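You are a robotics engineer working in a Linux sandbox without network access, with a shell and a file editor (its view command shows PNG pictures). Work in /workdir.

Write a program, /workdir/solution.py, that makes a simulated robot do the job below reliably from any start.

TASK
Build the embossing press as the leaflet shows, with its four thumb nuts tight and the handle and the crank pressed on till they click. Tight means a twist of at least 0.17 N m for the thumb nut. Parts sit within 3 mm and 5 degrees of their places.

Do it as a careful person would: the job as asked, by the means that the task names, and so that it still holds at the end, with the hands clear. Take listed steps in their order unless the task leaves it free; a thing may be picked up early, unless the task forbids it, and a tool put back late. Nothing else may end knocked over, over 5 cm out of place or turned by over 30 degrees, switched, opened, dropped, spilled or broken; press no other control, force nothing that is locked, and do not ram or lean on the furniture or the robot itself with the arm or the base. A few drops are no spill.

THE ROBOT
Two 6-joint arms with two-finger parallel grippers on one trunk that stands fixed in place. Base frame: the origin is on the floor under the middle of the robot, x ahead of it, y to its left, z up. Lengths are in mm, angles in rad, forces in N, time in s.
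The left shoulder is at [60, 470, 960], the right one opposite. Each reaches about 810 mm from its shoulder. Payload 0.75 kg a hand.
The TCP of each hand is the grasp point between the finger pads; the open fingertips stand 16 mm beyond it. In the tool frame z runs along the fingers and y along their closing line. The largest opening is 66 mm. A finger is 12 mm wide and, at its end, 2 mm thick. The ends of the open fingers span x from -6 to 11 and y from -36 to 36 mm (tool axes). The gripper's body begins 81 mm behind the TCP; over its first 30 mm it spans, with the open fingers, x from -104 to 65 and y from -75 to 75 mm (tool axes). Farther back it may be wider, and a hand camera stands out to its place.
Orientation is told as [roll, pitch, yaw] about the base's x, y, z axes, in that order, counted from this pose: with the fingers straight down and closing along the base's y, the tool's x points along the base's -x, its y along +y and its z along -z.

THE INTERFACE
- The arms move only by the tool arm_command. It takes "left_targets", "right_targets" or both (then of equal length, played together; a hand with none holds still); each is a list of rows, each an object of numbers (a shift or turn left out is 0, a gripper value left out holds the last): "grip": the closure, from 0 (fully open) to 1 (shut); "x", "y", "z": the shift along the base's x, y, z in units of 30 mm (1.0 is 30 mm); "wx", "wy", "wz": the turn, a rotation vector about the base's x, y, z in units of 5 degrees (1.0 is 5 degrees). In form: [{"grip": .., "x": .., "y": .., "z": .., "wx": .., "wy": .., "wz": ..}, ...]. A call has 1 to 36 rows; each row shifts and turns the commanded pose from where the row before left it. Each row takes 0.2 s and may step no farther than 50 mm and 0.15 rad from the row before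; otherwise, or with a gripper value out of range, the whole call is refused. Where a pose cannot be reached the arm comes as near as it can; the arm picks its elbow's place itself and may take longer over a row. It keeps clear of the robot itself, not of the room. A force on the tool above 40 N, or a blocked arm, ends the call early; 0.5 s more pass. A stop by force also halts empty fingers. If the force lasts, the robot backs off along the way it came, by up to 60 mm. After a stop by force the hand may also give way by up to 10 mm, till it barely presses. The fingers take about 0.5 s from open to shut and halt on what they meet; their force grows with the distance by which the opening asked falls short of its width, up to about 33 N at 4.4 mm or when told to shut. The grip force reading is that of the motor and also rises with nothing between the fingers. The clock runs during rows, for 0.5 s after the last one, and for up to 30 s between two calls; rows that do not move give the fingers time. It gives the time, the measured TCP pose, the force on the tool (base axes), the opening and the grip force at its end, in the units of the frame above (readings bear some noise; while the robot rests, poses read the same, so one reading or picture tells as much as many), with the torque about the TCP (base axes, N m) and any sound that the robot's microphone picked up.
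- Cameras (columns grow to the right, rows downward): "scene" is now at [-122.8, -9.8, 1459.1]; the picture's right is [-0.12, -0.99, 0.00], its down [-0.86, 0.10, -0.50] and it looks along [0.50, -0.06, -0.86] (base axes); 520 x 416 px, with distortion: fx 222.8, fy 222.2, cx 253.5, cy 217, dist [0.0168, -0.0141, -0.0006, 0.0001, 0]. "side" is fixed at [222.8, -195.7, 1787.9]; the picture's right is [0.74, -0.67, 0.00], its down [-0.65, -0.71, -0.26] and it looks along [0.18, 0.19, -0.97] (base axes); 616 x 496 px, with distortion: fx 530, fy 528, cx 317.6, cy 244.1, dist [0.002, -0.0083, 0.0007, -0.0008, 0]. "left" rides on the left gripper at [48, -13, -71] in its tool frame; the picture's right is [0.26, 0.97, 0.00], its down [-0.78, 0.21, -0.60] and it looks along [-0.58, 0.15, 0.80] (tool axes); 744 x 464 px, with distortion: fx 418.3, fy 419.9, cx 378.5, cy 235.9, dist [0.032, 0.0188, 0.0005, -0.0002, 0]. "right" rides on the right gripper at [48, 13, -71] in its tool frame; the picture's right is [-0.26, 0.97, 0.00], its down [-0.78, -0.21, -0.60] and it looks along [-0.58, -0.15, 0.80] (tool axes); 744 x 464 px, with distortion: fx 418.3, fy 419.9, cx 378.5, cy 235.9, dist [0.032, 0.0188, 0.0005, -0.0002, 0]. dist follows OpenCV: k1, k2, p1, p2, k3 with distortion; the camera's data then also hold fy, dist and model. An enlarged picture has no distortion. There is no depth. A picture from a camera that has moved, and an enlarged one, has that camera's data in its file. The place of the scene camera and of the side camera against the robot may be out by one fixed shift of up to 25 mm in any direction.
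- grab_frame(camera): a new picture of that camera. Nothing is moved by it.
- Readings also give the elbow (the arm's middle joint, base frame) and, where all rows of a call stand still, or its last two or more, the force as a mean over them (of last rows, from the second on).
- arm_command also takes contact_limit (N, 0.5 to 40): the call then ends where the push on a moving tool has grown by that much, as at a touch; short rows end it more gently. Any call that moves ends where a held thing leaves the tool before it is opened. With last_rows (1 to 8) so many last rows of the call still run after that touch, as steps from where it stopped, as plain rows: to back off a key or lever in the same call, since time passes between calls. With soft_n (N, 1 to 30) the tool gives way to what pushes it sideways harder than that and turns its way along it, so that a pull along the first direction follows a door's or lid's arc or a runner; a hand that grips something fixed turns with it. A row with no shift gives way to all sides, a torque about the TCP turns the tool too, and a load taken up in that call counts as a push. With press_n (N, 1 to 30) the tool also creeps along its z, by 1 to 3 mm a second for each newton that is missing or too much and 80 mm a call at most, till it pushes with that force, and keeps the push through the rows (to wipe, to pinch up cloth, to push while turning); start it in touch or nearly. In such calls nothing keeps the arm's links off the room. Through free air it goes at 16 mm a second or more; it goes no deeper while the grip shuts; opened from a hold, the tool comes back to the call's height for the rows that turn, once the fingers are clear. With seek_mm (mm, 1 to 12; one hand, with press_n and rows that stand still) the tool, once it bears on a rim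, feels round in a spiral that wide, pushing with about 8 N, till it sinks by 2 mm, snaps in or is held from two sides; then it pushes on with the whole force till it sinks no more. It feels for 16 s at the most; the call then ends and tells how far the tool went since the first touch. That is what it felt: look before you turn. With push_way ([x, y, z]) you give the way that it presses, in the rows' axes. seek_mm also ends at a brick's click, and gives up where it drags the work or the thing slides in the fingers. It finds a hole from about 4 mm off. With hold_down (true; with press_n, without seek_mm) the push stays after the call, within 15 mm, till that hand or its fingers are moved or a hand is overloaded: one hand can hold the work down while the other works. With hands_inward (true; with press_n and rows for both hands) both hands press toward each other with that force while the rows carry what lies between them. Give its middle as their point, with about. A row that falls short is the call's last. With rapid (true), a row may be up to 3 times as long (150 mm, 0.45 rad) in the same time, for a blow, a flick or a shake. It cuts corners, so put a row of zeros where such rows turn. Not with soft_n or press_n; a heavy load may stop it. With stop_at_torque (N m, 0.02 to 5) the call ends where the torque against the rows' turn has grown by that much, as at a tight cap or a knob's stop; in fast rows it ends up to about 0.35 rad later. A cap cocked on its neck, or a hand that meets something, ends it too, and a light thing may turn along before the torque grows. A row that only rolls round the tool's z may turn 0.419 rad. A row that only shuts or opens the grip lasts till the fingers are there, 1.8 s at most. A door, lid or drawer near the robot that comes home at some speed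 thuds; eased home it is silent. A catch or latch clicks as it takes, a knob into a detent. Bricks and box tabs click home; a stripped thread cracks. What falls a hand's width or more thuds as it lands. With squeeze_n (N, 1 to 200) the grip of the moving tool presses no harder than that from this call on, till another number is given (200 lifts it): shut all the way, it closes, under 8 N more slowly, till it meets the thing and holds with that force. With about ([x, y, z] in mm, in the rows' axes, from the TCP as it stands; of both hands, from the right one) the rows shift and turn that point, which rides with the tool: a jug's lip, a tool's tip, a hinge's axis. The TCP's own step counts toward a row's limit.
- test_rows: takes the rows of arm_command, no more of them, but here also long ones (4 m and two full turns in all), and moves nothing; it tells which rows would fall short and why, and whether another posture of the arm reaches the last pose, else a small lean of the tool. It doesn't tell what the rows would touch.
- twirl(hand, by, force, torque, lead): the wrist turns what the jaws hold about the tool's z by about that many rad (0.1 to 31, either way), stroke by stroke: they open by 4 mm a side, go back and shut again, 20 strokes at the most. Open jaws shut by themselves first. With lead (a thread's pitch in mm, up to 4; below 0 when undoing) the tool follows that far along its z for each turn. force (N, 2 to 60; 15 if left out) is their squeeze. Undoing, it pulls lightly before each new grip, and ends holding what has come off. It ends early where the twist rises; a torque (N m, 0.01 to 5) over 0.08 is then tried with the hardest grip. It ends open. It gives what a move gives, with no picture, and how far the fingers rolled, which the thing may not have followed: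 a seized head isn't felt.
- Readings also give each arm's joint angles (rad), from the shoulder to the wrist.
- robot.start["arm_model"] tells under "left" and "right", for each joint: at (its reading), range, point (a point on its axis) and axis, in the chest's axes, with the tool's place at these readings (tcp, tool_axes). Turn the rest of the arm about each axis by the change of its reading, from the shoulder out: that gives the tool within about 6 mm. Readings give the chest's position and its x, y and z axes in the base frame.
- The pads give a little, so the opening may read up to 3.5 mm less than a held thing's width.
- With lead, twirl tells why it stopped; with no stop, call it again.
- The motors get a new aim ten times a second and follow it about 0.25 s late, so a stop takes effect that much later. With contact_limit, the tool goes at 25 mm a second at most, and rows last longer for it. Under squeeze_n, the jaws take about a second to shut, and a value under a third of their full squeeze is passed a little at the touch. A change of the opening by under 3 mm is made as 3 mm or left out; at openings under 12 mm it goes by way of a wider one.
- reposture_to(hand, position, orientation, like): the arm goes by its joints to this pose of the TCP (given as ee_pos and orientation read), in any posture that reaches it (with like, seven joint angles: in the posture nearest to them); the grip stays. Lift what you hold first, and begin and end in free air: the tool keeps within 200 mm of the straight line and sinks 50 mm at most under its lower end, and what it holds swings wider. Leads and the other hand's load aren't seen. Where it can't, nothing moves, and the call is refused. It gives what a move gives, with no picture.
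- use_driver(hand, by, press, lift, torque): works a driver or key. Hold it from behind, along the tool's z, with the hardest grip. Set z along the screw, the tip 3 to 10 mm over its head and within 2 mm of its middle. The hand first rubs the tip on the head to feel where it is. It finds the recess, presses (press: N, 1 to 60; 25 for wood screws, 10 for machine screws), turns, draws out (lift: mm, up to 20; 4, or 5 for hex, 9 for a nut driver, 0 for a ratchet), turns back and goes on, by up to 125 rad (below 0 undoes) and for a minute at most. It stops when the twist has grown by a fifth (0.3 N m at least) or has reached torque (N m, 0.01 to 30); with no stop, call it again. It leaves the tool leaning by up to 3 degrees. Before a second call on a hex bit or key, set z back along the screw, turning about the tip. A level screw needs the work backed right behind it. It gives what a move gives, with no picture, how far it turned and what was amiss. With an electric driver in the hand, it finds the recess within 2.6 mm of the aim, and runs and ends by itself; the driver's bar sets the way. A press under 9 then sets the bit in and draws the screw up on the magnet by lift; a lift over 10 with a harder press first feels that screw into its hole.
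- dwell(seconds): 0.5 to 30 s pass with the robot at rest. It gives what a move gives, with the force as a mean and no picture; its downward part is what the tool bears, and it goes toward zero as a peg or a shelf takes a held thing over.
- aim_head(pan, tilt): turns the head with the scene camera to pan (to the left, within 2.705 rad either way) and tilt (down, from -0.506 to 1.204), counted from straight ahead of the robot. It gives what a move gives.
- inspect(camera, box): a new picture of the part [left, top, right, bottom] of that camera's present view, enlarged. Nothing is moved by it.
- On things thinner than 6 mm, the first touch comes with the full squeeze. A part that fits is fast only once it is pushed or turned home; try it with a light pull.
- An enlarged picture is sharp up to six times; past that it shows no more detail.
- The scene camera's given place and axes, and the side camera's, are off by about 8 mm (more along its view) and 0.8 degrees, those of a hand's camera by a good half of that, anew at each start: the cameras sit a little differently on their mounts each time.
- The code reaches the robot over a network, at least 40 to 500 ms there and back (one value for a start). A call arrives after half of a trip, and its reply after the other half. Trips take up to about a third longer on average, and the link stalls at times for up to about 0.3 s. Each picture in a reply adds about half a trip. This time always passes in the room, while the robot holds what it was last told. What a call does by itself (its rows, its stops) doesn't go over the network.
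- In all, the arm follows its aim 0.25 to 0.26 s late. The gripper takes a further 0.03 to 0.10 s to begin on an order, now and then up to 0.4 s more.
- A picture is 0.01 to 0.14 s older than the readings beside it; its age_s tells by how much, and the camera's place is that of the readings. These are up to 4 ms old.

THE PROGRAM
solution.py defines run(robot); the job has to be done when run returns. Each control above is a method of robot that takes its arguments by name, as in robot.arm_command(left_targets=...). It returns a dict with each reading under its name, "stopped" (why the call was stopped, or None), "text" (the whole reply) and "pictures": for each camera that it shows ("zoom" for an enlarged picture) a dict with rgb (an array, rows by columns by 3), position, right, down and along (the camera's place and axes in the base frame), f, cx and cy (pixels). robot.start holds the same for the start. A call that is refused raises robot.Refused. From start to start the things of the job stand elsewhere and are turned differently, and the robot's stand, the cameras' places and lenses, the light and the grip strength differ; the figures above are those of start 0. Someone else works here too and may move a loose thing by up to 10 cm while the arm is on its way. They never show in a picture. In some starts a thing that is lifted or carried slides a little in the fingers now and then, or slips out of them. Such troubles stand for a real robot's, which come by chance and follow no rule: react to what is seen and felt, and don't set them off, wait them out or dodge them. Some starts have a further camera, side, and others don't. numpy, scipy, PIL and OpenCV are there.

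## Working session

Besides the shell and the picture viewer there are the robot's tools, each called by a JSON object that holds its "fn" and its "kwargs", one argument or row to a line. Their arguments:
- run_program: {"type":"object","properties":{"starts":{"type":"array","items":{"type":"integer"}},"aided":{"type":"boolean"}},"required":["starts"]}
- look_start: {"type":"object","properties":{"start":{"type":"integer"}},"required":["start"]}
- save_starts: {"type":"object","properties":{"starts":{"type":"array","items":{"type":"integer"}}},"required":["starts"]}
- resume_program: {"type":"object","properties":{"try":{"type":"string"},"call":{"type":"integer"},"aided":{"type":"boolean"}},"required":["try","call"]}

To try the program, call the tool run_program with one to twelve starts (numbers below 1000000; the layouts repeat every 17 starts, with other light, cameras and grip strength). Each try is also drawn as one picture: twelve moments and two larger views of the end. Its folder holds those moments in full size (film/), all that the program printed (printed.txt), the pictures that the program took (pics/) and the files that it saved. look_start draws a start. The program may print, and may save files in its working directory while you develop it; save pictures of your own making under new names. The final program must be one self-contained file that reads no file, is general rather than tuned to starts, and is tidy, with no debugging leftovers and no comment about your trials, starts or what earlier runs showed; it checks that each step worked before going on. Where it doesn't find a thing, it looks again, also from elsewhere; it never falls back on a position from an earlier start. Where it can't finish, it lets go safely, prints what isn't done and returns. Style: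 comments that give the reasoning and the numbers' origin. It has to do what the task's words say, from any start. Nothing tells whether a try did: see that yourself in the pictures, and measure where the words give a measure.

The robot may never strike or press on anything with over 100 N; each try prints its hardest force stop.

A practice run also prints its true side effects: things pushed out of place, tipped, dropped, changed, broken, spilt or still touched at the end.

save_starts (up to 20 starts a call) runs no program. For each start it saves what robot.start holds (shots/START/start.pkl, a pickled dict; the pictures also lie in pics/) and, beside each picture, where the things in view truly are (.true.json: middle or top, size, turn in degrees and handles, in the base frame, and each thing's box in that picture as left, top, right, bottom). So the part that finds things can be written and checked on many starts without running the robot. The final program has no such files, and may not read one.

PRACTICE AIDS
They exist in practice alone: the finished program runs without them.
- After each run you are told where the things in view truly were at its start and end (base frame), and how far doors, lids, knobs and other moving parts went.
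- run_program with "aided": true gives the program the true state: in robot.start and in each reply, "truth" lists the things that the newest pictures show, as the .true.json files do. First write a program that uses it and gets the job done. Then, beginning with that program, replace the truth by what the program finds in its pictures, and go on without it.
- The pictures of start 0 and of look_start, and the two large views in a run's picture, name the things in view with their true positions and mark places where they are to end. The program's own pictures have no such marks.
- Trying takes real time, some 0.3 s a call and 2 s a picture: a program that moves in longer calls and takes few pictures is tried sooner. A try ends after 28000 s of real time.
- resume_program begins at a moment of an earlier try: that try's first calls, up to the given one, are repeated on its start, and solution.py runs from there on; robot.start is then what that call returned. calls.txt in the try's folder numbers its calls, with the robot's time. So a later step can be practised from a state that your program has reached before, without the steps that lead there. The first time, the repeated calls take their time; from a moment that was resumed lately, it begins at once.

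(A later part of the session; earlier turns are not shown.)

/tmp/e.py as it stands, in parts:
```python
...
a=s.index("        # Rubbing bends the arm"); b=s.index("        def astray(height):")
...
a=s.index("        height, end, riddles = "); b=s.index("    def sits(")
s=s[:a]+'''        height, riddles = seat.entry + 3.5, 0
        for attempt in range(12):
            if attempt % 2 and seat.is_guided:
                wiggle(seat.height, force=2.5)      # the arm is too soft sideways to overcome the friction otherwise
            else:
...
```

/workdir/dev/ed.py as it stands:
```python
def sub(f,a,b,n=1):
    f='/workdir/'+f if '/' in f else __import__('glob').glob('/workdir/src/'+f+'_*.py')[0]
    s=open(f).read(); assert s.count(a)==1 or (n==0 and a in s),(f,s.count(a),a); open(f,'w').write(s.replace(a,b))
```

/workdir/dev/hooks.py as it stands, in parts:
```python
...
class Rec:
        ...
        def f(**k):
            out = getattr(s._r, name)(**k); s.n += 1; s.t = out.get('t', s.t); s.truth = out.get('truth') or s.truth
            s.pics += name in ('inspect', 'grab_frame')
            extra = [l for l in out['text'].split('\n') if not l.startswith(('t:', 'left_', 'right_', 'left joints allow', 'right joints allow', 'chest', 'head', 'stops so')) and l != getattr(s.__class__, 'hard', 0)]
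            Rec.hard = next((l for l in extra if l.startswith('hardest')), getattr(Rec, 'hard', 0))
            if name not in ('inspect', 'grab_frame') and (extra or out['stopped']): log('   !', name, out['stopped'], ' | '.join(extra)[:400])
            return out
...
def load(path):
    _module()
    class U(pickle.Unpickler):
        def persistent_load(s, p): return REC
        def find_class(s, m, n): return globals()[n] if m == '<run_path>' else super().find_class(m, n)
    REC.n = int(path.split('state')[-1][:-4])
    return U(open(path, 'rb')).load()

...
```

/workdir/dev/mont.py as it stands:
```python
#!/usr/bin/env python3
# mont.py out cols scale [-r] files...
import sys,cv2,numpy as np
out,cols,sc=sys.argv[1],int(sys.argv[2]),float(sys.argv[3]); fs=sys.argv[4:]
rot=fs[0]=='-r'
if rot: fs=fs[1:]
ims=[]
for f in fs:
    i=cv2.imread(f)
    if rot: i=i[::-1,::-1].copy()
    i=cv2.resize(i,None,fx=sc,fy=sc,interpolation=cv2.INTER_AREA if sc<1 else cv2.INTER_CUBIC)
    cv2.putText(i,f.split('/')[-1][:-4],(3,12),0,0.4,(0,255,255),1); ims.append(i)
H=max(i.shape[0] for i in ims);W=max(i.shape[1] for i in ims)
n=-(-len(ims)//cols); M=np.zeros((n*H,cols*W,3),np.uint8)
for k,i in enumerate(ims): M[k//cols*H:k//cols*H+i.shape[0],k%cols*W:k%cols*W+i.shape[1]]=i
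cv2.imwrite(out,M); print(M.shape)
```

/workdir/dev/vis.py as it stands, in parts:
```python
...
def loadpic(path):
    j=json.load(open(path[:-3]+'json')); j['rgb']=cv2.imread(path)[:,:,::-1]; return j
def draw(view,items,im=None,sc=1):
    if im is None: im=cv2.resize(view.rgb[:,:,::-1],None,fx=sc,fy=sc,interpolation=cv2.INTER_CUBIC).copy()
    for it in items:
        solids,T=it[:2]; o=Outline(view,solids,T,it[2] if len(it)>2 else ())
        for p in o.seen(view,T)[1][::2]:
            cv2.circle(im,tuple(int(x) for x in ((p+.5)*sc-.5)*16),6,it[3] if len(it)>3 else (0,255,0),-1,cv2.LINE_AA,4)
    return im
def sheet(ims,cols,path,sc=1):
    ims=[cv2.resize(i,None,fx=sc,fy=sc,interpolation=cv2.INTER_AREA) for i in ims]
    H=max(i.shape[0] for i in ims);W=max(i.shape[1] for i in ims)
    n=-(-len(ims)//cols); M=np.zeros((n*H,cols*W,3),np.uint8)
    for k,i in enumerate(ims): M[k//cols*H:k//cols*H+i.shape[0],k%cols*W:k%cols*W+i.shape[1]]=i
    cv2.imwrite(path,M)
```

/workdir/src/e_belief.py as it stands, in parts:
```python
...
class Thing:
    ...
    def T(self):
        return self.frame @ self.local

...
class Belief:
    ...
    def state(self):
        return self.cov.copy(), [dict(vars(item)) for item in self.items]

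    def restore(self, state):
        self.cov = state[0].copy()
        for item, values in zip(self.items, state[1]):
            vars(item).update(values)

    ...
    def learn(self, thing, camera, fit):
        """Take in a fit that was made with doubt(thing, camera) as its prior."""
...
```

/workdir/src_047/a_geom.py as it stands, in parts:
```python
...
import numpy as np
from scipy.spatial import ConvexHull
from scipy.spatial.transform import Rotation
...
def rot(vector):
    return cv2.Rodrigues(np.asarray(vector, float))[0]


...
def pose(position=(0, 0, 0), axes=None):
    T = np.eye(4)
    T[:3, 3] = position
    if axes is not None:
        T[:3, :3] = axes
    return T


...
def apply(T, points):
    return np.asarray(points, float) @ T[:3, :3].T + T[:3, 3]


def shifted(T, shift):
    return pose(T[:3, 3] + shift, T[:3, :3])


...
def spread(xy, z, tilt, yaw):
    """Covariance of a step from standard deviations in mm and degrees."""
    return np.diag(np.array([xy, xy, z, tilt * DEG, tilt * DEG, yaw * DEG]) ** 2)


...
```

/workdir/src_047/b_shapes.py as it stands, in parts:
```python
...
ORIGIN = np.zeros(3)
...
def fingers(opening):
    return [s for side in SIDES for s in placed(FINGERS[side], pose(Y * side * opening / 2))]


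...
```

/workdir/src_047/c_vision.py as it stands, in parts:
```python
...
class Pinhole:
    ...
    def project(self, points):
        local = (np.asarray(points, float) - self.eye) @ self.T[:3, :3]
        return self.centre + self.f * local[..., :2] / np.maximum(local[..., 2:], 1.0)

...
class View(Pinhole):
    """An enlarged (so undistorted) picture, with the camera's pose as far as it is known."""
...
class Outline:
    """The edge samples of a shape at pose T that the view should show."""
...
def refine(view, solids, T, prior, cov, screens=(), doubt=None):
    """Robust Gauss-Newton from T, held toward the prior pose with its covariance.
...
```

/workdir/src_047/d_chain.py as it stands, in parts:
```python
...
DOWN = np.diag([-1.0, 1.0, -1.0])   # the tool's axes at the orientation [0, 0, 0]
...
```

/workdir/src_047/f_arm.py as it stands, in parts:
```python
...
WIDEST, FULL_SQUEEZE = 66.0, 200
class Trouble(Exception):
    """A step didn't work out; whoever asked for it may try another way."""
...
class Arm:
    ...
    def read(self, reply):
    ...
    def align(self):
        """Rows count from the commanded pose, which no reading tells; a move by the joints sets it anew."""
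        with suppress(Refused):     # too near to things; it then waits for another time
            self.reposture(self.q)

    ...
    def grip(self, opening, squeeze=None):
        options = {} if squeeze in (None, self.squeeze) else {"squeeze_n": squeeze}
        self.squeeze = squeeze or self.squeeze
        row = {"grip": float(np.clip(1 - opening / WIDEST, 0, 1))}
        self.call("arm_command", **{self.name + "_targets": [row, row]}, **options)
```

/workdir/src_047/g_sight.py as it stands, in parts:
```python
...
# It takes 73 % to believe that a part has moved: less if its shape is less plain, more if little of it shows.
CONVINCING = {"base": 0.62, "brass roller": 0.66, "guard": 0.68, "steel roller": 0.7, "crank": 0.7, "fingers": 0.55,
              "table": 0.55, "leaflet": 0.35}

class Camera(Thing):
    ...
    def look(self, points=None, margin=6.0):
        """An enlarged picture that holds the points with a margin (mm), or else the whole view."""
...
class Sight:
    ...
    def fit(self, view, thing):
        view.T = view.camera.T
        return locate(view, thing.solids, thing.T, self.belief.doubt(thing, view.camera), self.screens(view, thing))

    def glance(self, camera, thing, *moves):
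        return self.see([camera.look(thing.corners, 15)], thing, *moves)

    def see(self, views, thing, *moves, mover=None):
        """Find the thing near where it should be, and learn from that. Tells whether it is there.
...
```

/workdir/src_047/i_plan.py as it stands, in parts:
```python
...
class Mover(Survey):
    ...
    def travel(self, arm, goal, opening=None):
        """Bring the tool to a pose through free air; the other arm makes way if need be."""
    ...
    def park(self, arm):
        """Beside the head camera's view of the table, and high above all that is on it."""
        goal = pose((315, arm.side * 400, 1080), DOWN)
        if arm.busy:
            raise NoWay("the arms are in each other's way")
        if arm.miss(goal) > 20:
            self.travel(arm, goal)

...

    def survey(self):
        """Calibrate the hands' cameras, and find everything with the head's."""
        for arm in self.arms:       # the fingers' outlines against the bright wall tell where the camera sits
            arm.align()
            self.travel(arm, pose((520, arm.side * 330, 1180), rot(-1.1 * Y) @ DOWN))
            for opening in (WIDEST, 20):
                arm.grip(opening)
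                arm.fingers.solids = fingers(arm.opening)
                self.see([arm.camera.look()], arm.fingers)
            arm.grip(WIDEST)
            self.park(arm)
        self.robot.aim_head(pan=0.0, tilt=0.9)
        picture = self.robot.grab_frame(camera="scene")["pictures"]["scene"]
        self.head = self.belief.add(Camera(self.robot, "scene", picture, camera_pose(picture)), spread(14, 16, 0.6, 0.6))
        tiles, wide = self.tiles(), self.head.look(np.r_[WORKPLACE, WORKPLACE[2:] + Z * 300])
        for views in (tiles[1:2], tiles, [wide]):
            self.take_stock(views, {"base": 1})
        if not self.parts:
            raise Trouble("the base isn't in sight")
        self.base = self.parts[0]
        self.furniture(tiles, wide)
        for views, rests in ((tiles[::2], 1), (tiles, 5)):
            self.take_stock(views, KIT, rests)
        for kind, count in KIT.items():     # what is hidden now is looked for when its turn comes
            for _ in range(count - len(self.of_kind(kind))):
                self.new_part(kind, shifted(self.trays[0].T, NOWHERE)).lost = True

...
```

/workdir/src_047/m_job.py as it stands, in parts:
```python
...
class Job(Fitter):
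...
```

View /workdir/v/a.png

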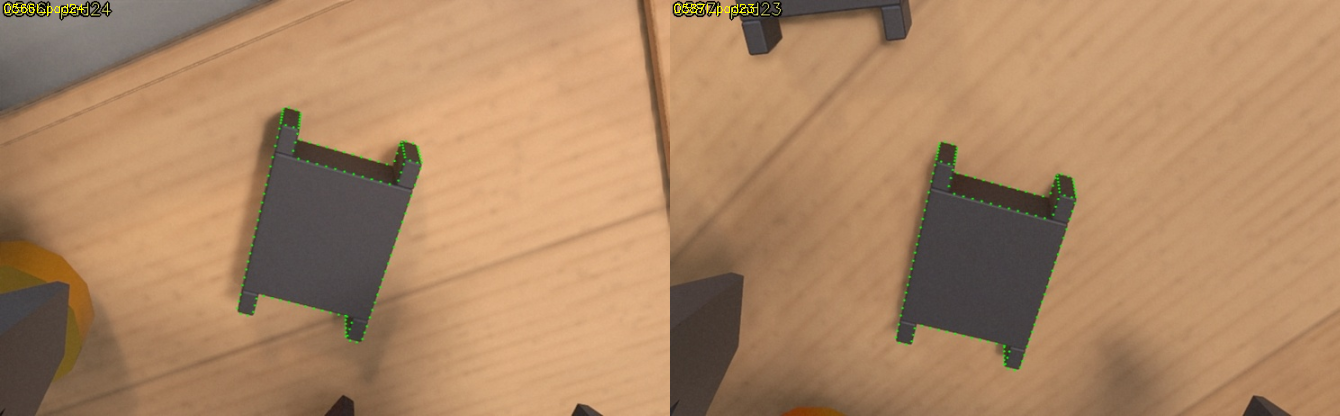

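```bash
cd /workdir; for r in runs/046_* runs/048_*; do echo -n "$(basename $r | sed 's/.*start//') "; grep "fit . fingers" $r/log.txt | sed 's/.*fit \(.\) fingers q \([0-9.]*\) n [0-9]* d \[ *\([-0-9.]*\) *\([-0-9.]*\) *\([-0-9.]*\).*/\1 \2 (\3 \4 \5)/' | awk 'NR%2==1{printf "%s ",$0} NR%2==0{printf "%s | ",$2}'; echo; done; python dev/mont.py v/a.png 2 0.9 runs/048_start47/o/000[46]l* runs/048_start47/o/001[24]r*
```

```text
17 l 0.93 (-5.2 -1.6 -2.2) 0.82 | r 0.92 (-3.4 3.6 -3.2) 0.81 | 
18 l 0.93 (-3.5 -0.6 -1.5) 0.83 | r 0.89 (2.5 1.8 -2.4) 0.79 | 
19 l 0.82 (3.7 -1.2 2.) 0.47 | r 0.93 (-7.2 -3.5 5.2) 0.84 | 
20 l 0.88 (5.3 -0.4 -2.4) 0.78 | r 0.93 (-2.7 4.8 -1.5) 0.82 | 
21 l 0.81 (4.8 -0. 7.3) 0.55 | r 0.90 (-4.2 2.2 -1.6) 0.82 | 
22 l 0.94 (-9.5 0.2 -1.7) 0.86 | r 0.92 (-1.7 2.9 0.9) 0.82 | 
23 l 0.92 (2.5 0.4 2.2) 0.80 | r 0.88 (3.9 1.3 0.1) 0.80 | 
28 l 0.76 (8.7 2.7 2.7) 0.38 | r 0.90 (1.8 0.2 4.3) 0.79 | 
30 l 0.93 (-4.5 4.3 1.5) 0.81 | r 0.92 (-3.1 4.2 -2.2) 0.85 | 
31 l 0.91 (2. 5.3 4.5) 0.79 | r 0.89 (0.4 4.4 0.) 0.83 | 
32 l 0.93 (-3.1 2.2 -0.3) 0.82 | r 0.91 (-8.4 2.3 1.9) 0.86 | 
33 l 0.92 (-1.6 3.4 2.4) 0.83 | r 0.90 (-5.1 5. 5.3) 0.86 | 
24 l 0.93 (-1.3 0.8 -1.) 0.84 | r 0.84 (6.2 4.1 0.4) 0.77 | 
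25 l 0.92 (1. -0.3 -0.1) 0.82 | r 0.87 (5.7 1.2 -3.1) 0.79 | 
26 l 0.81 (-2.2 4.1 -1.) 0.41 | r 0.93 (-10.3 2.5 1.) 0.86 | 
27 l 0.91 (-1.4 5.2 4.2) 0.84 | r 0.90 (-0.8 2.6 3.4) 0.84 | 
29 l 0.83 (2.4 -2.5 0.8) 0.75 | r 0.90 (1.9 2.6 -2.2) 0.81 | 
34 l 0.88 (7.1 -0.4 0.1) 0.80 | r 0.86 (6.5 -0.6 2.8) 0.78 | 
35 l 0.93 (-6. 0.3 -0.4) 0.85 | r 0.71 (-7.6 4.6 3.9) 0.59 | 
36 l 0.90 (4. 0.6 3.1) 0.82 | r 0.61 (-3.1 9.2 -3.1) 0.66 | 
38 l 0.91 (3.8 0.4 -1.1) 0.80 | r 0.77 (0.6 0.7 1.5) 0.50 | 
45 l 0.94 (-8.6 -2. 1.) 0.88 | r 0.92 (-4.9 0. -5.4) 0.81 | 
47 l 0.67 (-3.6 -0. 10.6) 0.62 | r 0.72 (-2.4 -0.9 1.8) 0.45 | 
48 l 0.81 (-1.1 1.5 0.8) 0.41 | r 0.91 (-3.1 3.7 4.8) 0.84 | 
(832, 1340, 3)
```

View /workdir/v/a.png

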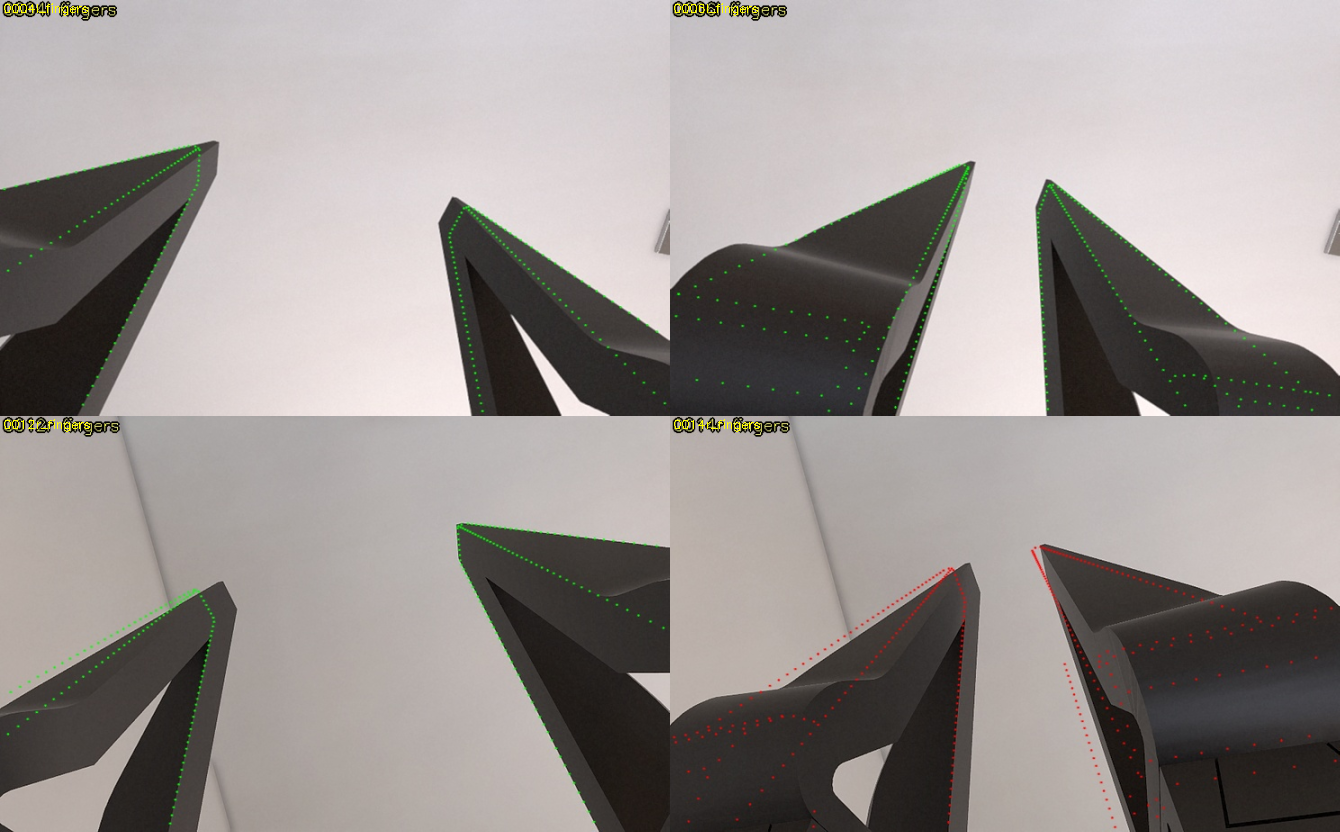

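```bash
cd /workdir; sed -n '1,245p' src/c_vision.py; cat dev/vis.py | head -20; ls runs/048_start47/pics | head -8
```

```text
# ----------------------------------------------------------------------------------------------
# Vision: a shape's edges are projected into a picture and drawn onto the picture's edges.
# ----------------------------------------------------------------------------------------------

# Brightness and two colour differences. A shadow changes only the first, so it weighs less.
TONES = np.array([[0.25, 0.25, 0.25], [1, -1, 0], [0.45, 0.45, -0.9]], np.float32)
# The way in which those three change where a part of each colour ends.
LEAVING = {"teal": (0, 1, 0), "red": (0, -1, 0), "black": (0.7, 0, 0), "white": (-0.7, 0, 0), "steel": (0, 0, 0),
           "bronze": (0, 0, -0.6), "yellow": (0, 0, -0.8), "brass": (0, 0, -0.8), "wood": (0, 0, -0.5)}


class Pinhole:
    def __init__(self, T, f, centre, size):
        self.T, self.f, self.centre, self.size = T, f, np.array(centre, float), np.array(size)

    @property
    def eye(self):
        return self.T[:3, 3]

    def project(self, points):
        local = (np.asarray(points, float) - self.eye) @ self.T[:3, :3]
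        return self.centre + self.f * local[..., :2] / np.maximum(local[..., 2:], 1.0)

    def on_level(self, pixels, z):
        rays = (np.asarray(pixels) - self.centre) / self.f @ self.T[:3, :2].T + self.T[:3, 2]
        return self.eye + rays * (z - self.eye[2]) / np.minimum(rays[..., 2:], -1e-3)

    def inside(self, pixels, border=4):
        return ((pixels > border) & (pixels < self.size - 1 - border)).all(-1)


class View(Pinhole):
    """An enlarged (so undistorted) picture, with the camera's pose as far as it is known."""

    def __init__(self, picture, T):
        super().__init__(T, picture["f"], (picture["cx"], picture["cy"]), picture["rgb"].shape[1::-1])
        self.rgb = np.ascontiguousarray(picture["rgb"])
        # Changes are taken relative to the level midway across an edge, so that edges in the shade
        # count like lit ones and none is shifted. The 14 grey levels keep the grain of dark areas down.
        smooth = cv2.GaussianBlur(self.rgb.astype(np.float32), (0, 0), 1.0)
        patch = np.ones((11, 11), np.uint8)
        level = cv2.blur((cv2.dilate(smooth, patch) + cv2.erode(smooth, patch)) / 2, (5, 5)) + 14
        self.slopes = [cv2.transform(cv2.Sobel(smooth, cv2.CV_32F, *order, scale=1 / 8) / level, TONES)
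                       for order in ((1, 0), (0, 1))]
        self.faint = 1.3 * np.median(norm(self.slopes[0][::3, ::3])) + 0.003      # above the picture's grain
        self._ridges, self._tints = {}, {}

    def ridges(self, cell):
        """For 8 directions, how clearly an edge runs near each cell of that many pixels (0 to 1)."""
        if cell not in self._ridges:
            gx, gy = self.slopes
            xx, xy, yy = (gx * gx).sum(2), (gx * gy).sum(2), (gy * gy).sum(2)
            floor = 3 * np.median(xx + yy)
            maps = []
            for angle in np.arange(8) * np.pi / 8:
                across = np.maximum((xx - yy) * np.cos(2 * angle) + 2 * xy * np.sin(2 * angle) - 0.6 * (xx + yy), 0)
                clear = (across / (across + 0.4 * (floor + 0.008 ** 2))).astype(np.float32)
                clear = cv2.dilate(cv2.blur(clear, (3, 3)), np.ones((cell | 1, cell | 1), np.uint8))
                maps.append(cv2.GaussianBlur(clear[::cell, ::cell], (0, 0), 0.7))
            self._ridges[cell] = np.array(maps)
        return self._ridges[cell]

    def tint(self, colour):
        """How much each pixel is of that colour, from -1 to 1. The bounds lie between the kit's
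        colours as they cluster in hue and saturation; brightness counts against the picture's median."""
        if not self._tints:
            smooth = cv2.GaussianBlur(self.rgb, (0, 0), 0.8).astype(np.float32) / 255
            h, s, v = cv2.split(cv2.cvtColor(smooth, cv2.COLOR_RGB2HSV))
            h, v = wrap(h - 140, 360) + 140, v / np.median(v)
            warm = (np.abs(h - 28) < 8) & (s > 0.3) & (s < 0.72)
            wood = np.clip(np.median(s[warm]), 0.42, 0.62) if warm.mean() > 0.03 else 0.52
            grey, yellow = ramp(s, 0.42, 0.25), ramp(h + 22 * s, 50, 54) * ramp(h, 70, 62) * ramp(s, 0.3, 0.42)
            shaded_teal = ramp(np.abs(h - 125), 85, 65) * ramp(s, 0.1, 0.2) * ramp(v, 0.7, 0.55)    # lit by the wood
            patch = np.ones((45, 45), np.uint8)     # wider than a small part
            around = np.maximum(cv2.morphologyEx(v, cv2.MORPH_CLOSE, patch), 0.9)
            self._tints = {
                "red": ramp(np.abs(h - 2), 16, 10) * ramp(s, 0.3, 0.5), "yellow": yellow, "brass": yellow,
                "teal": ramp(np.abs(h - 178), 40, 25) * ramp(s, 0.2, 0.32) + shaded_teal,
                "wood": cv2.morphologyEx(ramp(np.abs(h - 28), 11, 7) * ramp(s, 0.27, 0.38), cv2.MORPH_CLOSE, patch),
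                "bronze": ramp(h, 10, 16) * ramp(h + 22 * s, 53, 49) * ramp(s, wood + 0.07, wood + 0.19),
                "black": ramp(v / around, 0.62, 0.42) * ramp(s, 0.55, 0.35) * ramp(s * v, 0.24, 0.16),
                "white": grey * ramp(v, 0.95, 1.2), "steel": ramp(s, wood, wood - 0.15)}
        return np.minimum(2 * self._tints[colour] - 1, 1).astype(np.float32)


def ramp(values, zero, one):
    return np.clip((values - zero) / (one - zero), 0, 1)


def camera_pose(picture):
    u, _, vt = np.linalg.svd(np.array([picture["right"], picture["down"], picture["along"]], float).T)
    return pose(picture["position"], u @ vt)


class Outline:
    """The edge samples of a shape at pose T that the view should show."""

    def __init__(self, view, solids, T, screens=(), most=700):
        edges = np.concatenate([s.edges for s in solids])
        owners = np.concatenate([np.full(len(s.edges), i) for i, s in enumerate(solids)])
        eye = apply(inv(T), view.eye)
        axis, tangent, n1, n2 = (edges[:, i:i + 3] for i in (0, 3, 6, 9))
        sight = unit(eye - axis)
        face1, face2 = (n1 * sight).sum(1), (n2 * sight).sum(1)
        is_round = norm(n1) == 0
        crease = (face1 > 0.05) & (face2 > 0.05)
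        outward = unit(np.cross(tangent, sight))
        outward[(outward * (n1 + n2)).sum(1) < 0] *= -1
        points = axis + edges[:, 12:] * np.where(crease[:, None], unit(n1 + n2), outward)
        keep = (is_round | (face1 > 0.05) | (face2 > 0.05)) & (np.abs((tangent * sight).sum(1)) < 0.97)
        keep &= ~(crease & (edges[:, 12] > 0.9))        # a well rounded crease shows no sharp line
        keep &= view.inside(view.project(apply(T, points)))
        index = np.flatnonzero(keep)
        index = index[~hidden(solids, points[index], eye, owners[index])]
        if screens:
            index = index[~hidden(screens, apply(T, points[index]), view.eye, margin=0.2)]
        if len(index) > most:
            index = index[np.linspace(0, len(index) - 1, most).astype(int)]
        self.points, self.tangents, self.outward = points[index], tangent[index], outward[index]
        self.owners = owners[index]
        self.expected = np.array([LEAVING[s.colour] for s in solids])[self.owners] * ~crease[index, None]

    def seen(self, view, T):
        """World points, their pixels, and the edges' outward normals in the picture."""
        world = apply(T, self.points)
        pixels = view.project(world)
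        along = unit(view.project(world + 0.1 * self.tangents @ T[:3, :3].T) - pixels)
        normals = np.c_[-along[:, 1], along[:, 0]]
        out = view.project(world + 0.1 * self.outward @ T[:3, :3].T) - pixels
        normals[(normals * out).sum(1) < 0] *= -1
        return world, pixels, normals


def best_shift(view, pixels, normals, reach, cell):
    """The shift in pixels, within reach, that lays the outline best on edges; and its score."""
    maps = view.ridges(cell)
    n = int(np.ceil(reach / cell))
    padded = np.pad(maps, ((0, 0), (n, n + 1), (n, n + 1)))
    windows = np.lib.stride_tricks.sliding_window_view(padded, (2 * n + 1, 2 * n + 1), axis=(1, 2))
    use = view.inside(pixels, 0)
    cells = np.round(pixels[use] / cell).astype(int)
    ways = np.round(np.arctan2(normals[use, 1], normals[use, 0]) * 8 / np.pi).astype(int) % 8
    score = windows[ways, cells[:, 1], cells[:, 0]].sum(0) / max(len(pixels), 1)
    rows, columns = np.mgrid[-n:n + 1, -n:n + 1]
    score = score * (1 - 0.12 * (rows ** 2 + columns ** 2) / max(n, 1) ** 2)    # of equals, the nearer
    row, column = np.unravel_index(score.argmax(), score.shape)
    return cell * np.array([column - n, row - n], float), score[row, column]


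def edge_candidates(view, pixels, normals, reach, expected):
    """The strongest edges across each sample: their offsets in pixels and their clearness (0 to 1)."""
    offsets = np.arange(-reach - 1, reach + 2)
    along = np.c_[-normals[:, 1], normals[:, 0]]
    change = 0
    for side in (-3, -1, 1, 3):
        line = ((pixels + side * along)[:, None] + offsets[None, :, None] * normals[:, None]).astype(np.float32)
        for slopes, share in zip(view.slopes, normals.T):
            change = change + cv2.remap(slopes, line, None, cv2.INTER_LINEAR) * share[:, None, None] / 4
    plain = norm(change)
    fitting = np.maximum((change * expected[:, None]).sum(2), 0)
    slope = 0.7 * plain + 2.5 * fitting
    before, here, after = slope[:, :-2], slope[:, 1:-1], slope[:, 2:]
    peaks = np.where((here >= before) & (here > after), here, 0)
    top = np.argsort(-peaks, axis=1)[:, :4]
    before, here, after, peaks, strength = (np.take_along_axis(a, top, 1)
                                            for a in (before, here, after, peaks, plain[:, 1:-1]))
    found = top - reach + np.clip(0.5 * (after - before) / np.maximum(2 * here - before - after, 1e-9), -0.5, 0.5)
    clearness = strength ** 2 / (strength ** 2 + view.faint ** 2) * (peaks / np.maximum(peaks[:, :1], 1e-9)) ** 0.7
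    return found, clearness


def pixel_jacobian(view, world, normals, origin):
    """How far each sample moves across its edge, in pixels, for a step of the shape."""
    local = (world - view.eye) @ view.T[:3, :3]
    gradient = np.c_[normals, -(normals * local[:, :2]).sum(1) / local[:, 2]] * view.f / local[:, 2:]
    gradient = gradient @ view.T[:3, :3].T
    return np.c_[gradient, np.cross(world - origin, gradient)]


class Fit:
    """A fitted pose, the information that the picture gave on it, and how well edges were found."""

    def __init__(self, T, information=None, hits=(), owners=()):
        self.T = T
        self.information = np.zeros((6, 6)) if information is None else information
        self.hits, self.owners = np.asarray(hits), np.asarray(owners)
        self.quality = float(np.sum(hits) / max(len(hits), 25))


def refine(view, solids, T, prior, cov, screens=(), doubt=None):
    """Robust Gauss-Newton from T, held toward the prior pose with its covariance.

    Each sample weighs the edges near it by how far the doubt about the pose lets it stray. The
    doubt shrinks from round to round, so the clear edges decide first and the crowded ones later.
    """
    stiffness = np.linalg.inv(cov)
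    doubt = cov if doubt is None else doubt
    for rounds in (4, 4, 4):
        outline = Outline(view, solids, T, screens)
        count = len(outline.points)
        if count < 12:
            return Fit(T)
        world, start, normals = outline.seen(view, T)
        J = pixel_jacobian(view, world, normals, T[:3, 3])
        reach = int(np.clip(2 * np.sqrt(((J @ doubt) * J).sum(1).max()) + 3, 5, 36))
        found, clearness = edge_candidates(view, start, normals, reach, outline.expected)
        # Neighbouring samples share their errors, so all of them together count as 40 at most.
        trust = min(1.0, 40 / count)
        for _ in range(rounds):
            world = apply(T, outline.points)
            J = pixel_jacobian(view, world, normals, T[:3, 3])
            slack = 0.8 + 0.1 * view.f / norm(world - view.eye)[:, None]     # the shapes are good to 0.1 mm
            width2 = np.minimum(((J @ doubt) * J).sum(1), reach ** 2 / 2)[:, None] + slack ** 2
            miss = found - ((view.project(world) - start) * normals).sum(1)[:, None]
            belief = clearness ** 2 * np.exp(-0.5 * miss ** 2 / width2)
            total = belief.sum(1) + 1e-9
            residual = (belief * miss).sum(1) / total
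            scatter = (belief * miss ** 2).sum(1) / total
            weight = trust * total / (total + 0.15) / (0.3 * slack[:, 0] ** 2 + 0.1 * width2[:, 0] + 0.5 * scatter)
            information = J.T @ (J * weight[:, None])
            after = np.linalg.inv(information + stiffness)
            T = stepped(T, after @ (J.T @ (weight * residual) + stiffness @ step_between(T, prior)))
            doubt = 0.5 * (doubt + after)
    hits = (np.minimum(1.6 * clearness, 1) * np.exp(-0.25 * (miss / slack) ** 2)).max(1)
    return Fit(T, information, hits, outline.owners)


def rough_fit(view, solids, T, screens, reach):
    """The shift in pixels, within reach mm, that lays a shape on edges; how finely it is known; its score."""
    scale = view.f / ((apply(T, middle_of(solids)) - view.eye) @ view.T[:3, 2])
    cell = int(np.clip(round(max(reach * scale / 14, 0.6 * scale)), 2, 8))
    outline = Outline(view, solids, T, screens, most=300)
    if len(outline.points) < 12:
        return np.zeros(2), cell, 0.0
    shift, score = best_shift(view, *outline.seen(view, T)[1:], reach * scale, cell)
    return shift, cell + 0.5 * scale, score


def locate(view, solids, prior, cov, screens=(), reach=None, keep=2):
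    """Fit a shape, searching round its prior pose as widely as the doubt about it asks."""
    middle = apply(prior, middle_of(solids))
    size = norm(apply(prior, corners_of(solids)) - middle).max()
    deviation = np.sqrt(np.diag(cov))
import sys,json,glob,pickle,os
import numpy as np,cv2
np.set_printoptions(suppress=True,linewidth=220,precision=2)
for f in sorted(glob.glob('/workdir/src/*.py')): exec(compile(open(f).read(),f,'exec'))
def loadpic(path):
    j=json.load(open(path[:-3]+'json')); j['rgb']=cv2.imread(path)[:,:,::-1]; return j
def draw(view,items,im=None,sc=1):
    if im is None: im=cv2.resize(view.rgb[:,:,::-1],None,fx=sc,fy=sc,interpolation=cv2.INTER_CUBIC).copy()
    for it in items:
        solids,T=it[:2]; o=Outline(view,solids,T,it[2] if len(it)>2 else ())
        for p in o.seen(view,T)[1][::2]:
            cv2.circle(im,tuple(int(x) for x in ((p+.5)*sc-.5)*16),6,it[3] if len(it)>3 else (0,255,0),-1,cv2.LINE_AA,4)
    return im
def sheet(ims,cols,path,sc=1):
    ims=[cv2.resize(i,None,fx=sc,fy=sc,interpolation=cv2.INTER_AREA) for i in ims]
    H=max(i.shape[0] for i in ims);W=max(i.shape[1] for i in ims)
    n=-(-len(ims)//cols); M=np.zeros((n*H,cols*W,3),np.uint8)
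    for k,i in enumerate(ims): M[k//cols*H:k//cols*H+i.shape[0],k%cols*W:k%cols*W+i.shape[1]]=i
    cv2.imwrite(path,M)
000_left.json
000_left.png
000_right.json
000_right.png
000_scene.json
000_scene.png
000_side.json
000_side.png
```

```bash
cd /workdir; sed -n '245,268p' src/c_vision.py; ls runs/048_start47/pics | sed -n '9,20p' | tr '\n' ' '; mkdir -p dev/fing; for r in runs/048_*; do n=${r##*start}; i=0; for f in $(ls $r/pics/*zoom*.png | sort -V | head -4); do cp $f dev/fing/${n}_$i.png; cp ${f%png}json dev/fing/${n}_$i.json; i=$((i+1)); done; done; ls dev/fing | wc -l
cat > dev/tfing.py <<'EOF'
exec(open('/workdir/dev/vis.py').read())
np.set_printoptions(precision=1)
class Bot:
    class Refused(Exception): pass
def silhouette(rgb):
    grey = cv2.GaussianBlur(cv2.cvtColor(rgb, cv2.COLOR_RGB2GRAY), (0, 0), 0.8)
    bright = cv2.threshold(grey, 0, 1, cv2.THRESH_OTSU)[1]
    _, labels, stats, _ = cv2.connectedComponentsWithStats(bright)
    wall = labels == 1 + stats[1:, cv2.CC_STAT_AREA].argmax()
    return cv2.cvtColor(np.where(wall, 200, 60).astype(np.uint8), cv2.COLOR_GRAY2RGB)
ims=[]
for n in sorted({int(os.path.basename(f).split('_')[0]) for f in glob.glob('dev/fing/*.png')}):
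    b=Bot(); b.start=pickle.load(open('/workdir/shots/1/start.pkl','rb')); J=Job(b); o='%d '%n
    for k,arm in enumerate(J.arms):
        l0=arm.camera.local
        for i,w in enumerate((65.8,20.)):
            p=loadpic('dev/fing/%d_%d.png'%(n,2*k+i)); rgb=p['rgb']; p['rgb']=silhouette(np.ascontiguousarray(rgb)); v=View(p,arm.camera.T); v.camera=arm.camera
            arm.opening=w; arm.fingers.solids=fingers(w); f=J.fit(v,arm.fingers); J.see([v],arm.fingers)
            o+='%.2f %s '%(f.quality,(arm.camera.local-l0)[:3,3])
            v.T=arm.camera.T; v.rgb=(rgb//2+v.rgb//2)
            if str(n) in sys.argv: ims.append(draw(v,[(arm.fingers.solids,arm.T)]))
        o+='| '
    print(o)
if ims: sheet(ims,4,'v/a.png',.5)
EOF
python dev/tfing.py 47 36 35; grep -h "mv" runs/048_start47/log.txt | head -3 | cut -c1-150
```

```text
    deviation = np.sqrt(np.diag(cov))
    # The likeliest shift in space for a given shift in the picture, and the doubt about the depth that is left.
    A = np.array([view.project(middle + way) - view.project(middle) for way in np.eye(3)]).T
    gain = cov[:3, :3] @ A.T @ np.linalg.inv(A @ cov[:3, :3] @ A.T + np.eye(2))
    depth = np.sqrt(np.trace(cov[:3, :3] - gain @ A @ cov[:3, :3]))
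    # Guesses lie so close that from one to the next the outline turns by 6 mm or grows by 3 %.
    pitches = np.r_[0.03 * norm(middle - view.eye), [np.clip(6 / size, 3 * DEG, 13 * DEG)] * 3]
    counts = np.minimum(2.2 * np.r_[depth, deviation[3:]] / pitches + 0.3, (1, 2, 2, 5)).astype(int)
    guesses = []
    for steps in itertools.product(*[range(-count, count + 1) for count in counts]):
        if norm(steps / (counts + 0.6)) <= 1:
            away, *vector = steps * pitches
            T = pose(middle + away * unit(middle - view.eye), rot(vector)) @ shifted(prior, -middle)
            shift, fineness, score = rough_fit(view, solids, T, screens, reach or 1.5 + 3 * deviation[:3].max())
            guesses.append((score, shifted(T, gain @ shift)))
    guesses.sort(key=lambda guess: -guess[0])
    pinned = A @ np.c_[np.eye(3), -skew(middle - prior[:3, 3])] / fineness
    doubt = np.linalg.inv(np.linalg.inv(cov) + pinned.T @ pinned + np.linalg.inv(spread(pitches[0], pitches[0], 4, 4)))
    fits = [refine(view, solids, T, prior, cov, screens, doubt) for score, T in guesses[:keep] if score > 0]
    return max(fits, key=lambda fit: fit.quality, default=Fit(prior))


def stencil(view, solids, T, corner, shape):
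    """A window of the picture in which each pixel tells which solid shows there, counted from 1."""
004_zoom.json 004_zoom.png 007_zoom.json 007_zoom.png 015_zoom.json 015_zoom.png 017_zoom.json 017_zoom.png 022_scene.json 022_scene.png 023_zoom.json 023_zoom.png 96
24 0.67 [-1.2 -0.9  1.5] 0.51 [-1.2 -0.9  1.5] | 0.64 [ 3.3 -3.7 -4.7] 0.42 [ 3.3 -3.7 -4.7] | 
25 0.67 [-0.   0.  -0.8] 0.45 [-0.   0.  -0.8] | 0.62 [-0.2 -0.8 -6.2] 0.42 [-0.2 -0.8 -6.2] | 
26 0.62 [ 0.1 -7.2 -3.5] 0.54 [ 0.1 -7.2 -3.5] | 0.68 [-3.8 -2.5  9.8] 0.55 [-3.8 -2.5  9.8] | 
27 0.65 [ 3.6 -5.2  4.3] 0.55 [ 3.3 -5.6  4.3] | 0.66 [ 2.7 -2.2  2.7] 0.49 [ 2.7 -2.2  2.7] | 
29 0.61 [ 4.2 -1.2 -8.7] 0.42 [ 4.2 -1.2 -8.7] | 0.66 [-0.8 -2.6 -2.2] 0.49 [-0.8 -2.6 -2.2] | 
34 0.63 [ 2.6  0.2 -6.1] 0.37 [ 2.6  0.2 -6.1] | 0.62 [ 5.   0.5 -4.4] 0.43 [ 5.   0.5 -4.4] | 
35 0.68 [-2.9 -0.9  5.5] 0.49 [-2.9 -0.9  5.5] | 0.63 [ 4.4 -6.7 -1.4] 0.45 [ 4.4 -6.7 -1.4] | 
36 0.65 [ 4.3 -1.4 -1.9] 0.46 [ 4.3 -1.4 -1.9] | 0.69 [-7.1 -5.8 10.1] 0.58 [-7.1 -5.8  9.8] | 
38 0.66 [ 0.6 -0.8 -3.2] 0.43 [ 0.6 -0.8 -3.2] | 0.46 [0. 0. 0.] 0.41 [0. 0. 0.] | 
45 0.68 [-3.1  1.3  8.7] 0.53 [-3.1  1.3  8.7] | 0.70 [-7.   0.2  3. ] 0.54 [-7.   0.2  3. ] | 
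47 0.23 [0. 0. 0.] 0.45 [0. 0. 0.] | 0.61 [ 5.5 -1.4 -8.1] 0.43 [ 5.5 -1.4 -8.1] | 
48 0.63 [ 1.8 -4.7 -5. ] 0.44 [ 1.8 -4.7 -5. ] | 0.67 [ 2.7 -3.3  5.3] 0.51 [ 2.7 -3.3  5.3] | 
[2 4s]      mv l 12 free  [-2.   1.8  1.3 -0.1  0.1  0.1] F[ 4. -2.  2.] w66.1 tw 0.07
[8 12s]      mv l 10 free  [ 1.   1.2  0.9  0.1 -0.7  0.3] F[ 4. -1.  2.] w65.8 tw 0.01
[10 16s]      mv r 12 free  [ 0.5 -1.1 -0.4 -0.4 -0.1 -0. ] F[3. 2. 2.] w66.1 tw -0.04
```

View /workdir/v/a.png

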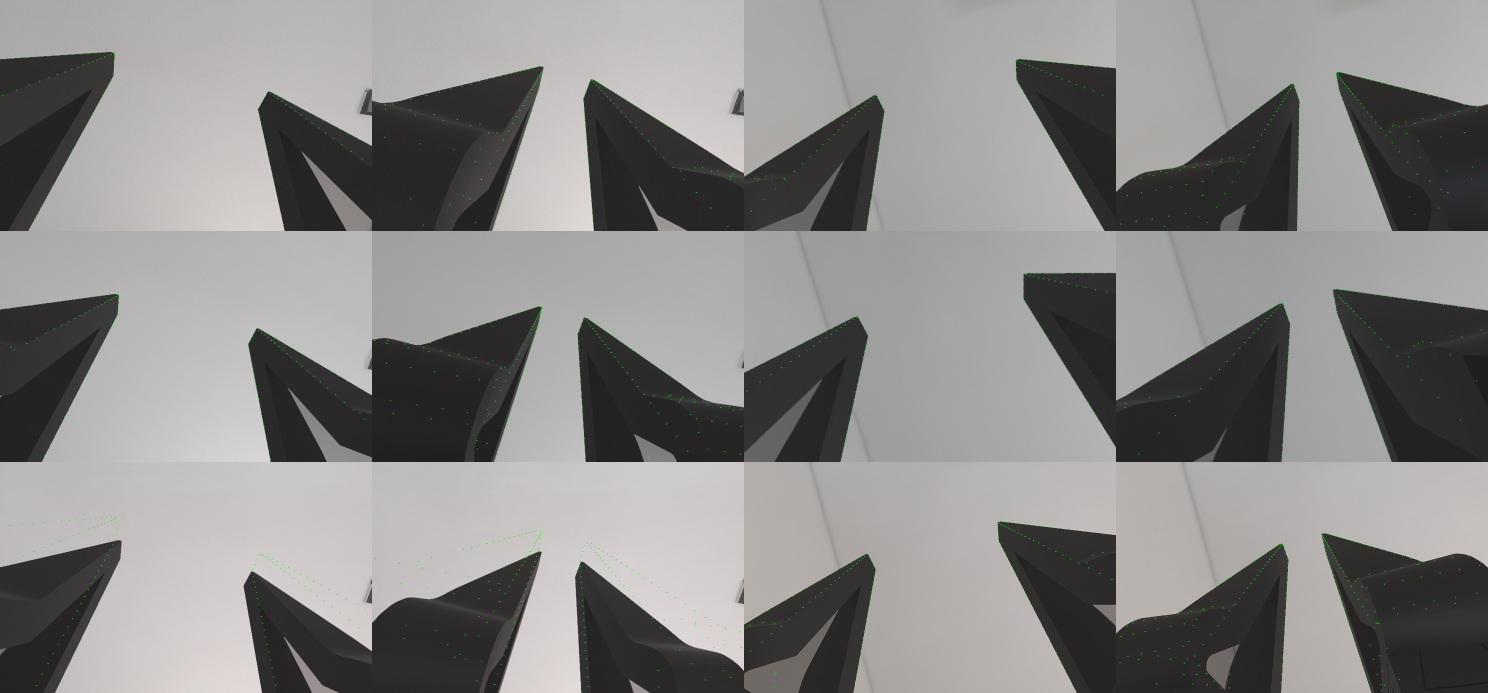

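```bash
cd /workdir; sed -n 1,32p src/a_geom.py; cat > /tmp/e1.py <<'EOF'
exec(open('/workdir/dev/ed.py').read())
sub('g','''    def glance(self, camera''','''    def see_fingers(self, arm, view):
        """Learn where the hand's camera sits from its dark fingers against a bright wall; gives the fit's quality.
        So near the lens they show up to 70 pixels off, so their ends are first drawn onto the silhouette."""
        arm.fingers.solids = fingers(arm.opening)
        grey = cv2.GaussianBlur(cv2.cvtColor(view.rgb, cv2.COLOR_RGB2GRAY), (0, 0), 1)
        _, patches, sizes, _ = cv2.connectedComponentsWithStats(cv2.threshold(grey, 0, 1, cv2.THRESH_OTSU)[1])
        wall = (patches == 1 + sizes[1:, cv2.CC_STAT_AREA].argmax()).astype(np.uint8)
        beside = cv2.distanceTransform(wall, cv2.DIST_L2, 5) - cv2.distanceTransform(1 - wall, cv2.DIST_L2, 5)
        outline = Outline(view, arm.fingers.solids, arm.T)
        ends = apply(arm.T, outline.points[outline.expected.any(1) & (outline.points[:, 2] > -5)])

        def misfit(shift):
            return map_coordinates(beside, view.project(ends + shift).T[::-1], float, order=1, mode="nearest")

        guess = shifted(arm.T, least_squares(misfit, ORIGIN, loss="soft_l1", f_scale=3).x)
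        doubt = self.belief.doubt(arm.fingers, arm.camera)
        fit = refine(view, arm.fingers.solids, guess, arm.T, doubt, doubt=spread(0.5, 0.5, 0.7, 0.7))
        self.belief.learn(arm.fingers, arm.camera, fit)
        return fit.quality

    def glance(self, camera''')
sub('g',''' "crank": 0.7, "fingers": 0.55,
              "table": 0.55, "leaflet": 0.35}''',''' "crank": 0.7, "table": 0.55,
              "leaflet": 0.35}''')
sub('i','''        for arm in self.arms:       # the fingers' outlines against the bright wall tell where the camera sits
            arm.align()
            self.travel(arm, pose((520, arm.side * 330, 1180), rot(-1.1 * Y) @ DOWN))
            for opening in (WIDEST, 20):
                arm.grip(opening)
                arm.fingers.solids = fingers(arm.opening)
                self.see([arm.camera.look()], arm.fingers)
            arm.grip(WIDEST)
            self.park(arm)
''','''        for arm in self.arms:
            arm.align()
            self.place_camera(arm)
            arm.grip(WIDEST)
            self.park(arm)
''')
sub('i','''    def survey(self):''','''    def place_camera(self, arm):
        """A right fit to the open fingers also fits them nearly shut, by 75 % or more; a wrong one by 66 % at most."""
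        for yaw, pitch in itertools.product((0, 0.4, -0.4), (1.1, 1.4)):
            self.travel(arm, pose((520, arm.side * 330, 1180), rot(yaw * Z) @ rot(-pitch * Y) @ DOWN))
            before = self.belief.state()
            for opening in (WIDEST, 20):
                arm.grip(opening)
                quality = self.see_fingers(arm, arm.camera.look())
            if quality > 0.68:
                return
            self.belief.restore(before)
        raise Trouble(f"the {arm.name} hand's camera doesn't show its fingers")

    def survey(self):''')
sub('a','from scipy.spatial','from scipy.ndimage import map_coordinates\nfrom scipy.optimize import least_squares\nfrom scipy.spatial',) if open('/workdir/src/a_geom.py').read().count('from scipy.spatial')==1 else sub('a','from scipy.spatial import','from scipy.ndimage import map_coordinates\nfrom scipy.optimize import least_squares\nfrom scipy.spatial import')
sub('dev/tfing.py',"rgb=p['rgb']; p['rgb']=silhouette(np.ascontiguousarray(rgb)); ","")
sub('dev/tfing.py',"arm.fingers.solids=fingers(w); f=J.fit(v,arm.fingers); J.see([v],arm.fingers)","q=J.see_fingers(arm,v)")
sub('dev/tfing.py',"f.quality","q")
sub('dev/tfing.py',"; v.rgb=(rgb//2+v.rgb//2)","")
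sub('dev/tfing.py',"        l0=arm.camera.local\n","        l0=arm.camera.local; arm.camera.local=shifted(l0,np.random.randn(3)*float(os.environ.get('R',0)))\n")
EOF
python /tmp/e1.py; python dev/tfing.py 47 38;  R=4 python dev/tfing.py | awk '{print}' | sed 's/\[[^]]*\]//g' | tr '\n' ';'
```

```text
import functools
import itertools
from contextlib import suppress

import cv2
import numpy as np
from scipy.spatial import ConvexHull
from scipy.spatial.transform import Rotation

# ----------------------------------------------------------------------------------------------
# Poses: 4 x 4 matrices in mm. A "step" is a shift and a rotation vector, both in the outer axes,
# the turn being about the pose's own origin.
# ----------------------------------------------------------------------------------------------

X, Y, Z = np.eye(3)
DEG = np.pi / 180


def rot(vector):
    return cv2.Rodrigues(np.asarray(vector, float))[0]


def rotvec(matrix):
    return Rotation.from_matrix(matrix[:3, :3]).as_rotvec()


def norm(v):
    return np.sqrt((np.asarray(v, float) ** 2).sum(-1))


def unit(v):
    return np.asarray(v, float) / np.maximum(norm(v), 1e-9)[..., None]
24 0.94 [-1.  -0.7  1.6] 0.81 [-0.9 -0.3  1.3] | 0.83 [ 3.3 -3.7 -4.9] 0.75 [ 3.3 -4.2 -5. ] | 
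25 0.93 [ 0.2  0.2 -0.8] 0.76 [ 0.2  0.6 -0.9] | 0.88 [-0.1 -0.8 -6.1] 0.78 [-0.1 -1.2 -6.5] | 
26 0.88 [ 0.4 -7.  -3.7] 0.79 [ 0.3 -7.1 -3.6] | 0.93 [-3.6 -2.6  9.9] 0.86 [-3.6 -3.1  9.6] | 
27 0.92 [ 3.9 -4.6  4.1] 0.81 [ 3.9 -4.3  3.9] | 0.91 [ 2.8 -2.3  2.6] 0.83 [ 2.9 -2.7  2.4] | 
29 0.86 [ 4.4 -0.9 -8.7] 0.79 [ 4.5 -0.5 -9.1] | 0.90 [-0.7 -2.5 -2.3] 0.79 [-0.8 -2.6 -2.5] | 
34 0.89 [ 2.8  0.5 -6.2] 0.76 [ 2.9  0.9 -6.6] | 0.87 [ 5.1  0.4 -4.4] 0.76 [ 5.1 -0.1 -4.6] | 
35 0.94 [-2.6 -0.6  5.4] 0.82 [-2.7  0.   5.2] | 0.89 [ 4.6 -6.9 -1.3] 0.80 [ 4.5 -7.1 -1.4] | 
36 0.91 [ 4.6 -1.1 -2. ] 0.81 [ 4.5 -0.8 -2.3] | 0.92 [-6.9 -5.8 10.1] 0.85 [-7.  -6.1  9.9] | 
38 0.91 [ 0.8 -0.7 -3.2] 0.77 [ 0.9 -0.3 -3.5] | 0.85 [  4.8  -4.  -11.3] 0.75 [  4.7  -4.2 -11.4] | 
45 0.94 [-2.9  1.7  8.7] 0.87 [-3.   2.2  8.5] | 0.93 [-6.8  0.2  2.9] 0.80 [-6.9 -0.1  2.8] | 
47 0.89 [12.2 -1.8 -4. ] 0.80 [12.2 -1.7 -4.2] | 0.86 [ 5.6 -1.4 -8.2] 0.77 [ 5.6 -1.6 -8.5] | 
48 0.88 [ 2.1 -4.4 -5.2] 0.75 [ 2.  -3.9 -5.3] | 0.91 [ 2.9 -3.6  5.3] 0.83 [ 2.9 -4.1  5.1] | 
24 0.94  0.80  | 0.83  0.74  | ;25 0.93  0.77  | 0.88  0.78  | ;26 0.88  0.80  | 0.93  0.86  | ;27 0.92  0.82  | 0.91  0.83  | ;29 0.87  0.80  | 0.90  0.79  | ;34 0.89  0.77  | 0.87  0.77  | ;35 0.94  0.81  | 0.90  0.80  | ;36 0.91  0.81  | 0.92  0.86  | ;38 0.90  0.78  | 0.85  0.76  | ;45 0.94  0.87  | 0.93  0.79  | ;47 0.89  0.80  | 0.86  0.77  | ;48 0.89  0.76  | 0.91  0.83  | ;
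```

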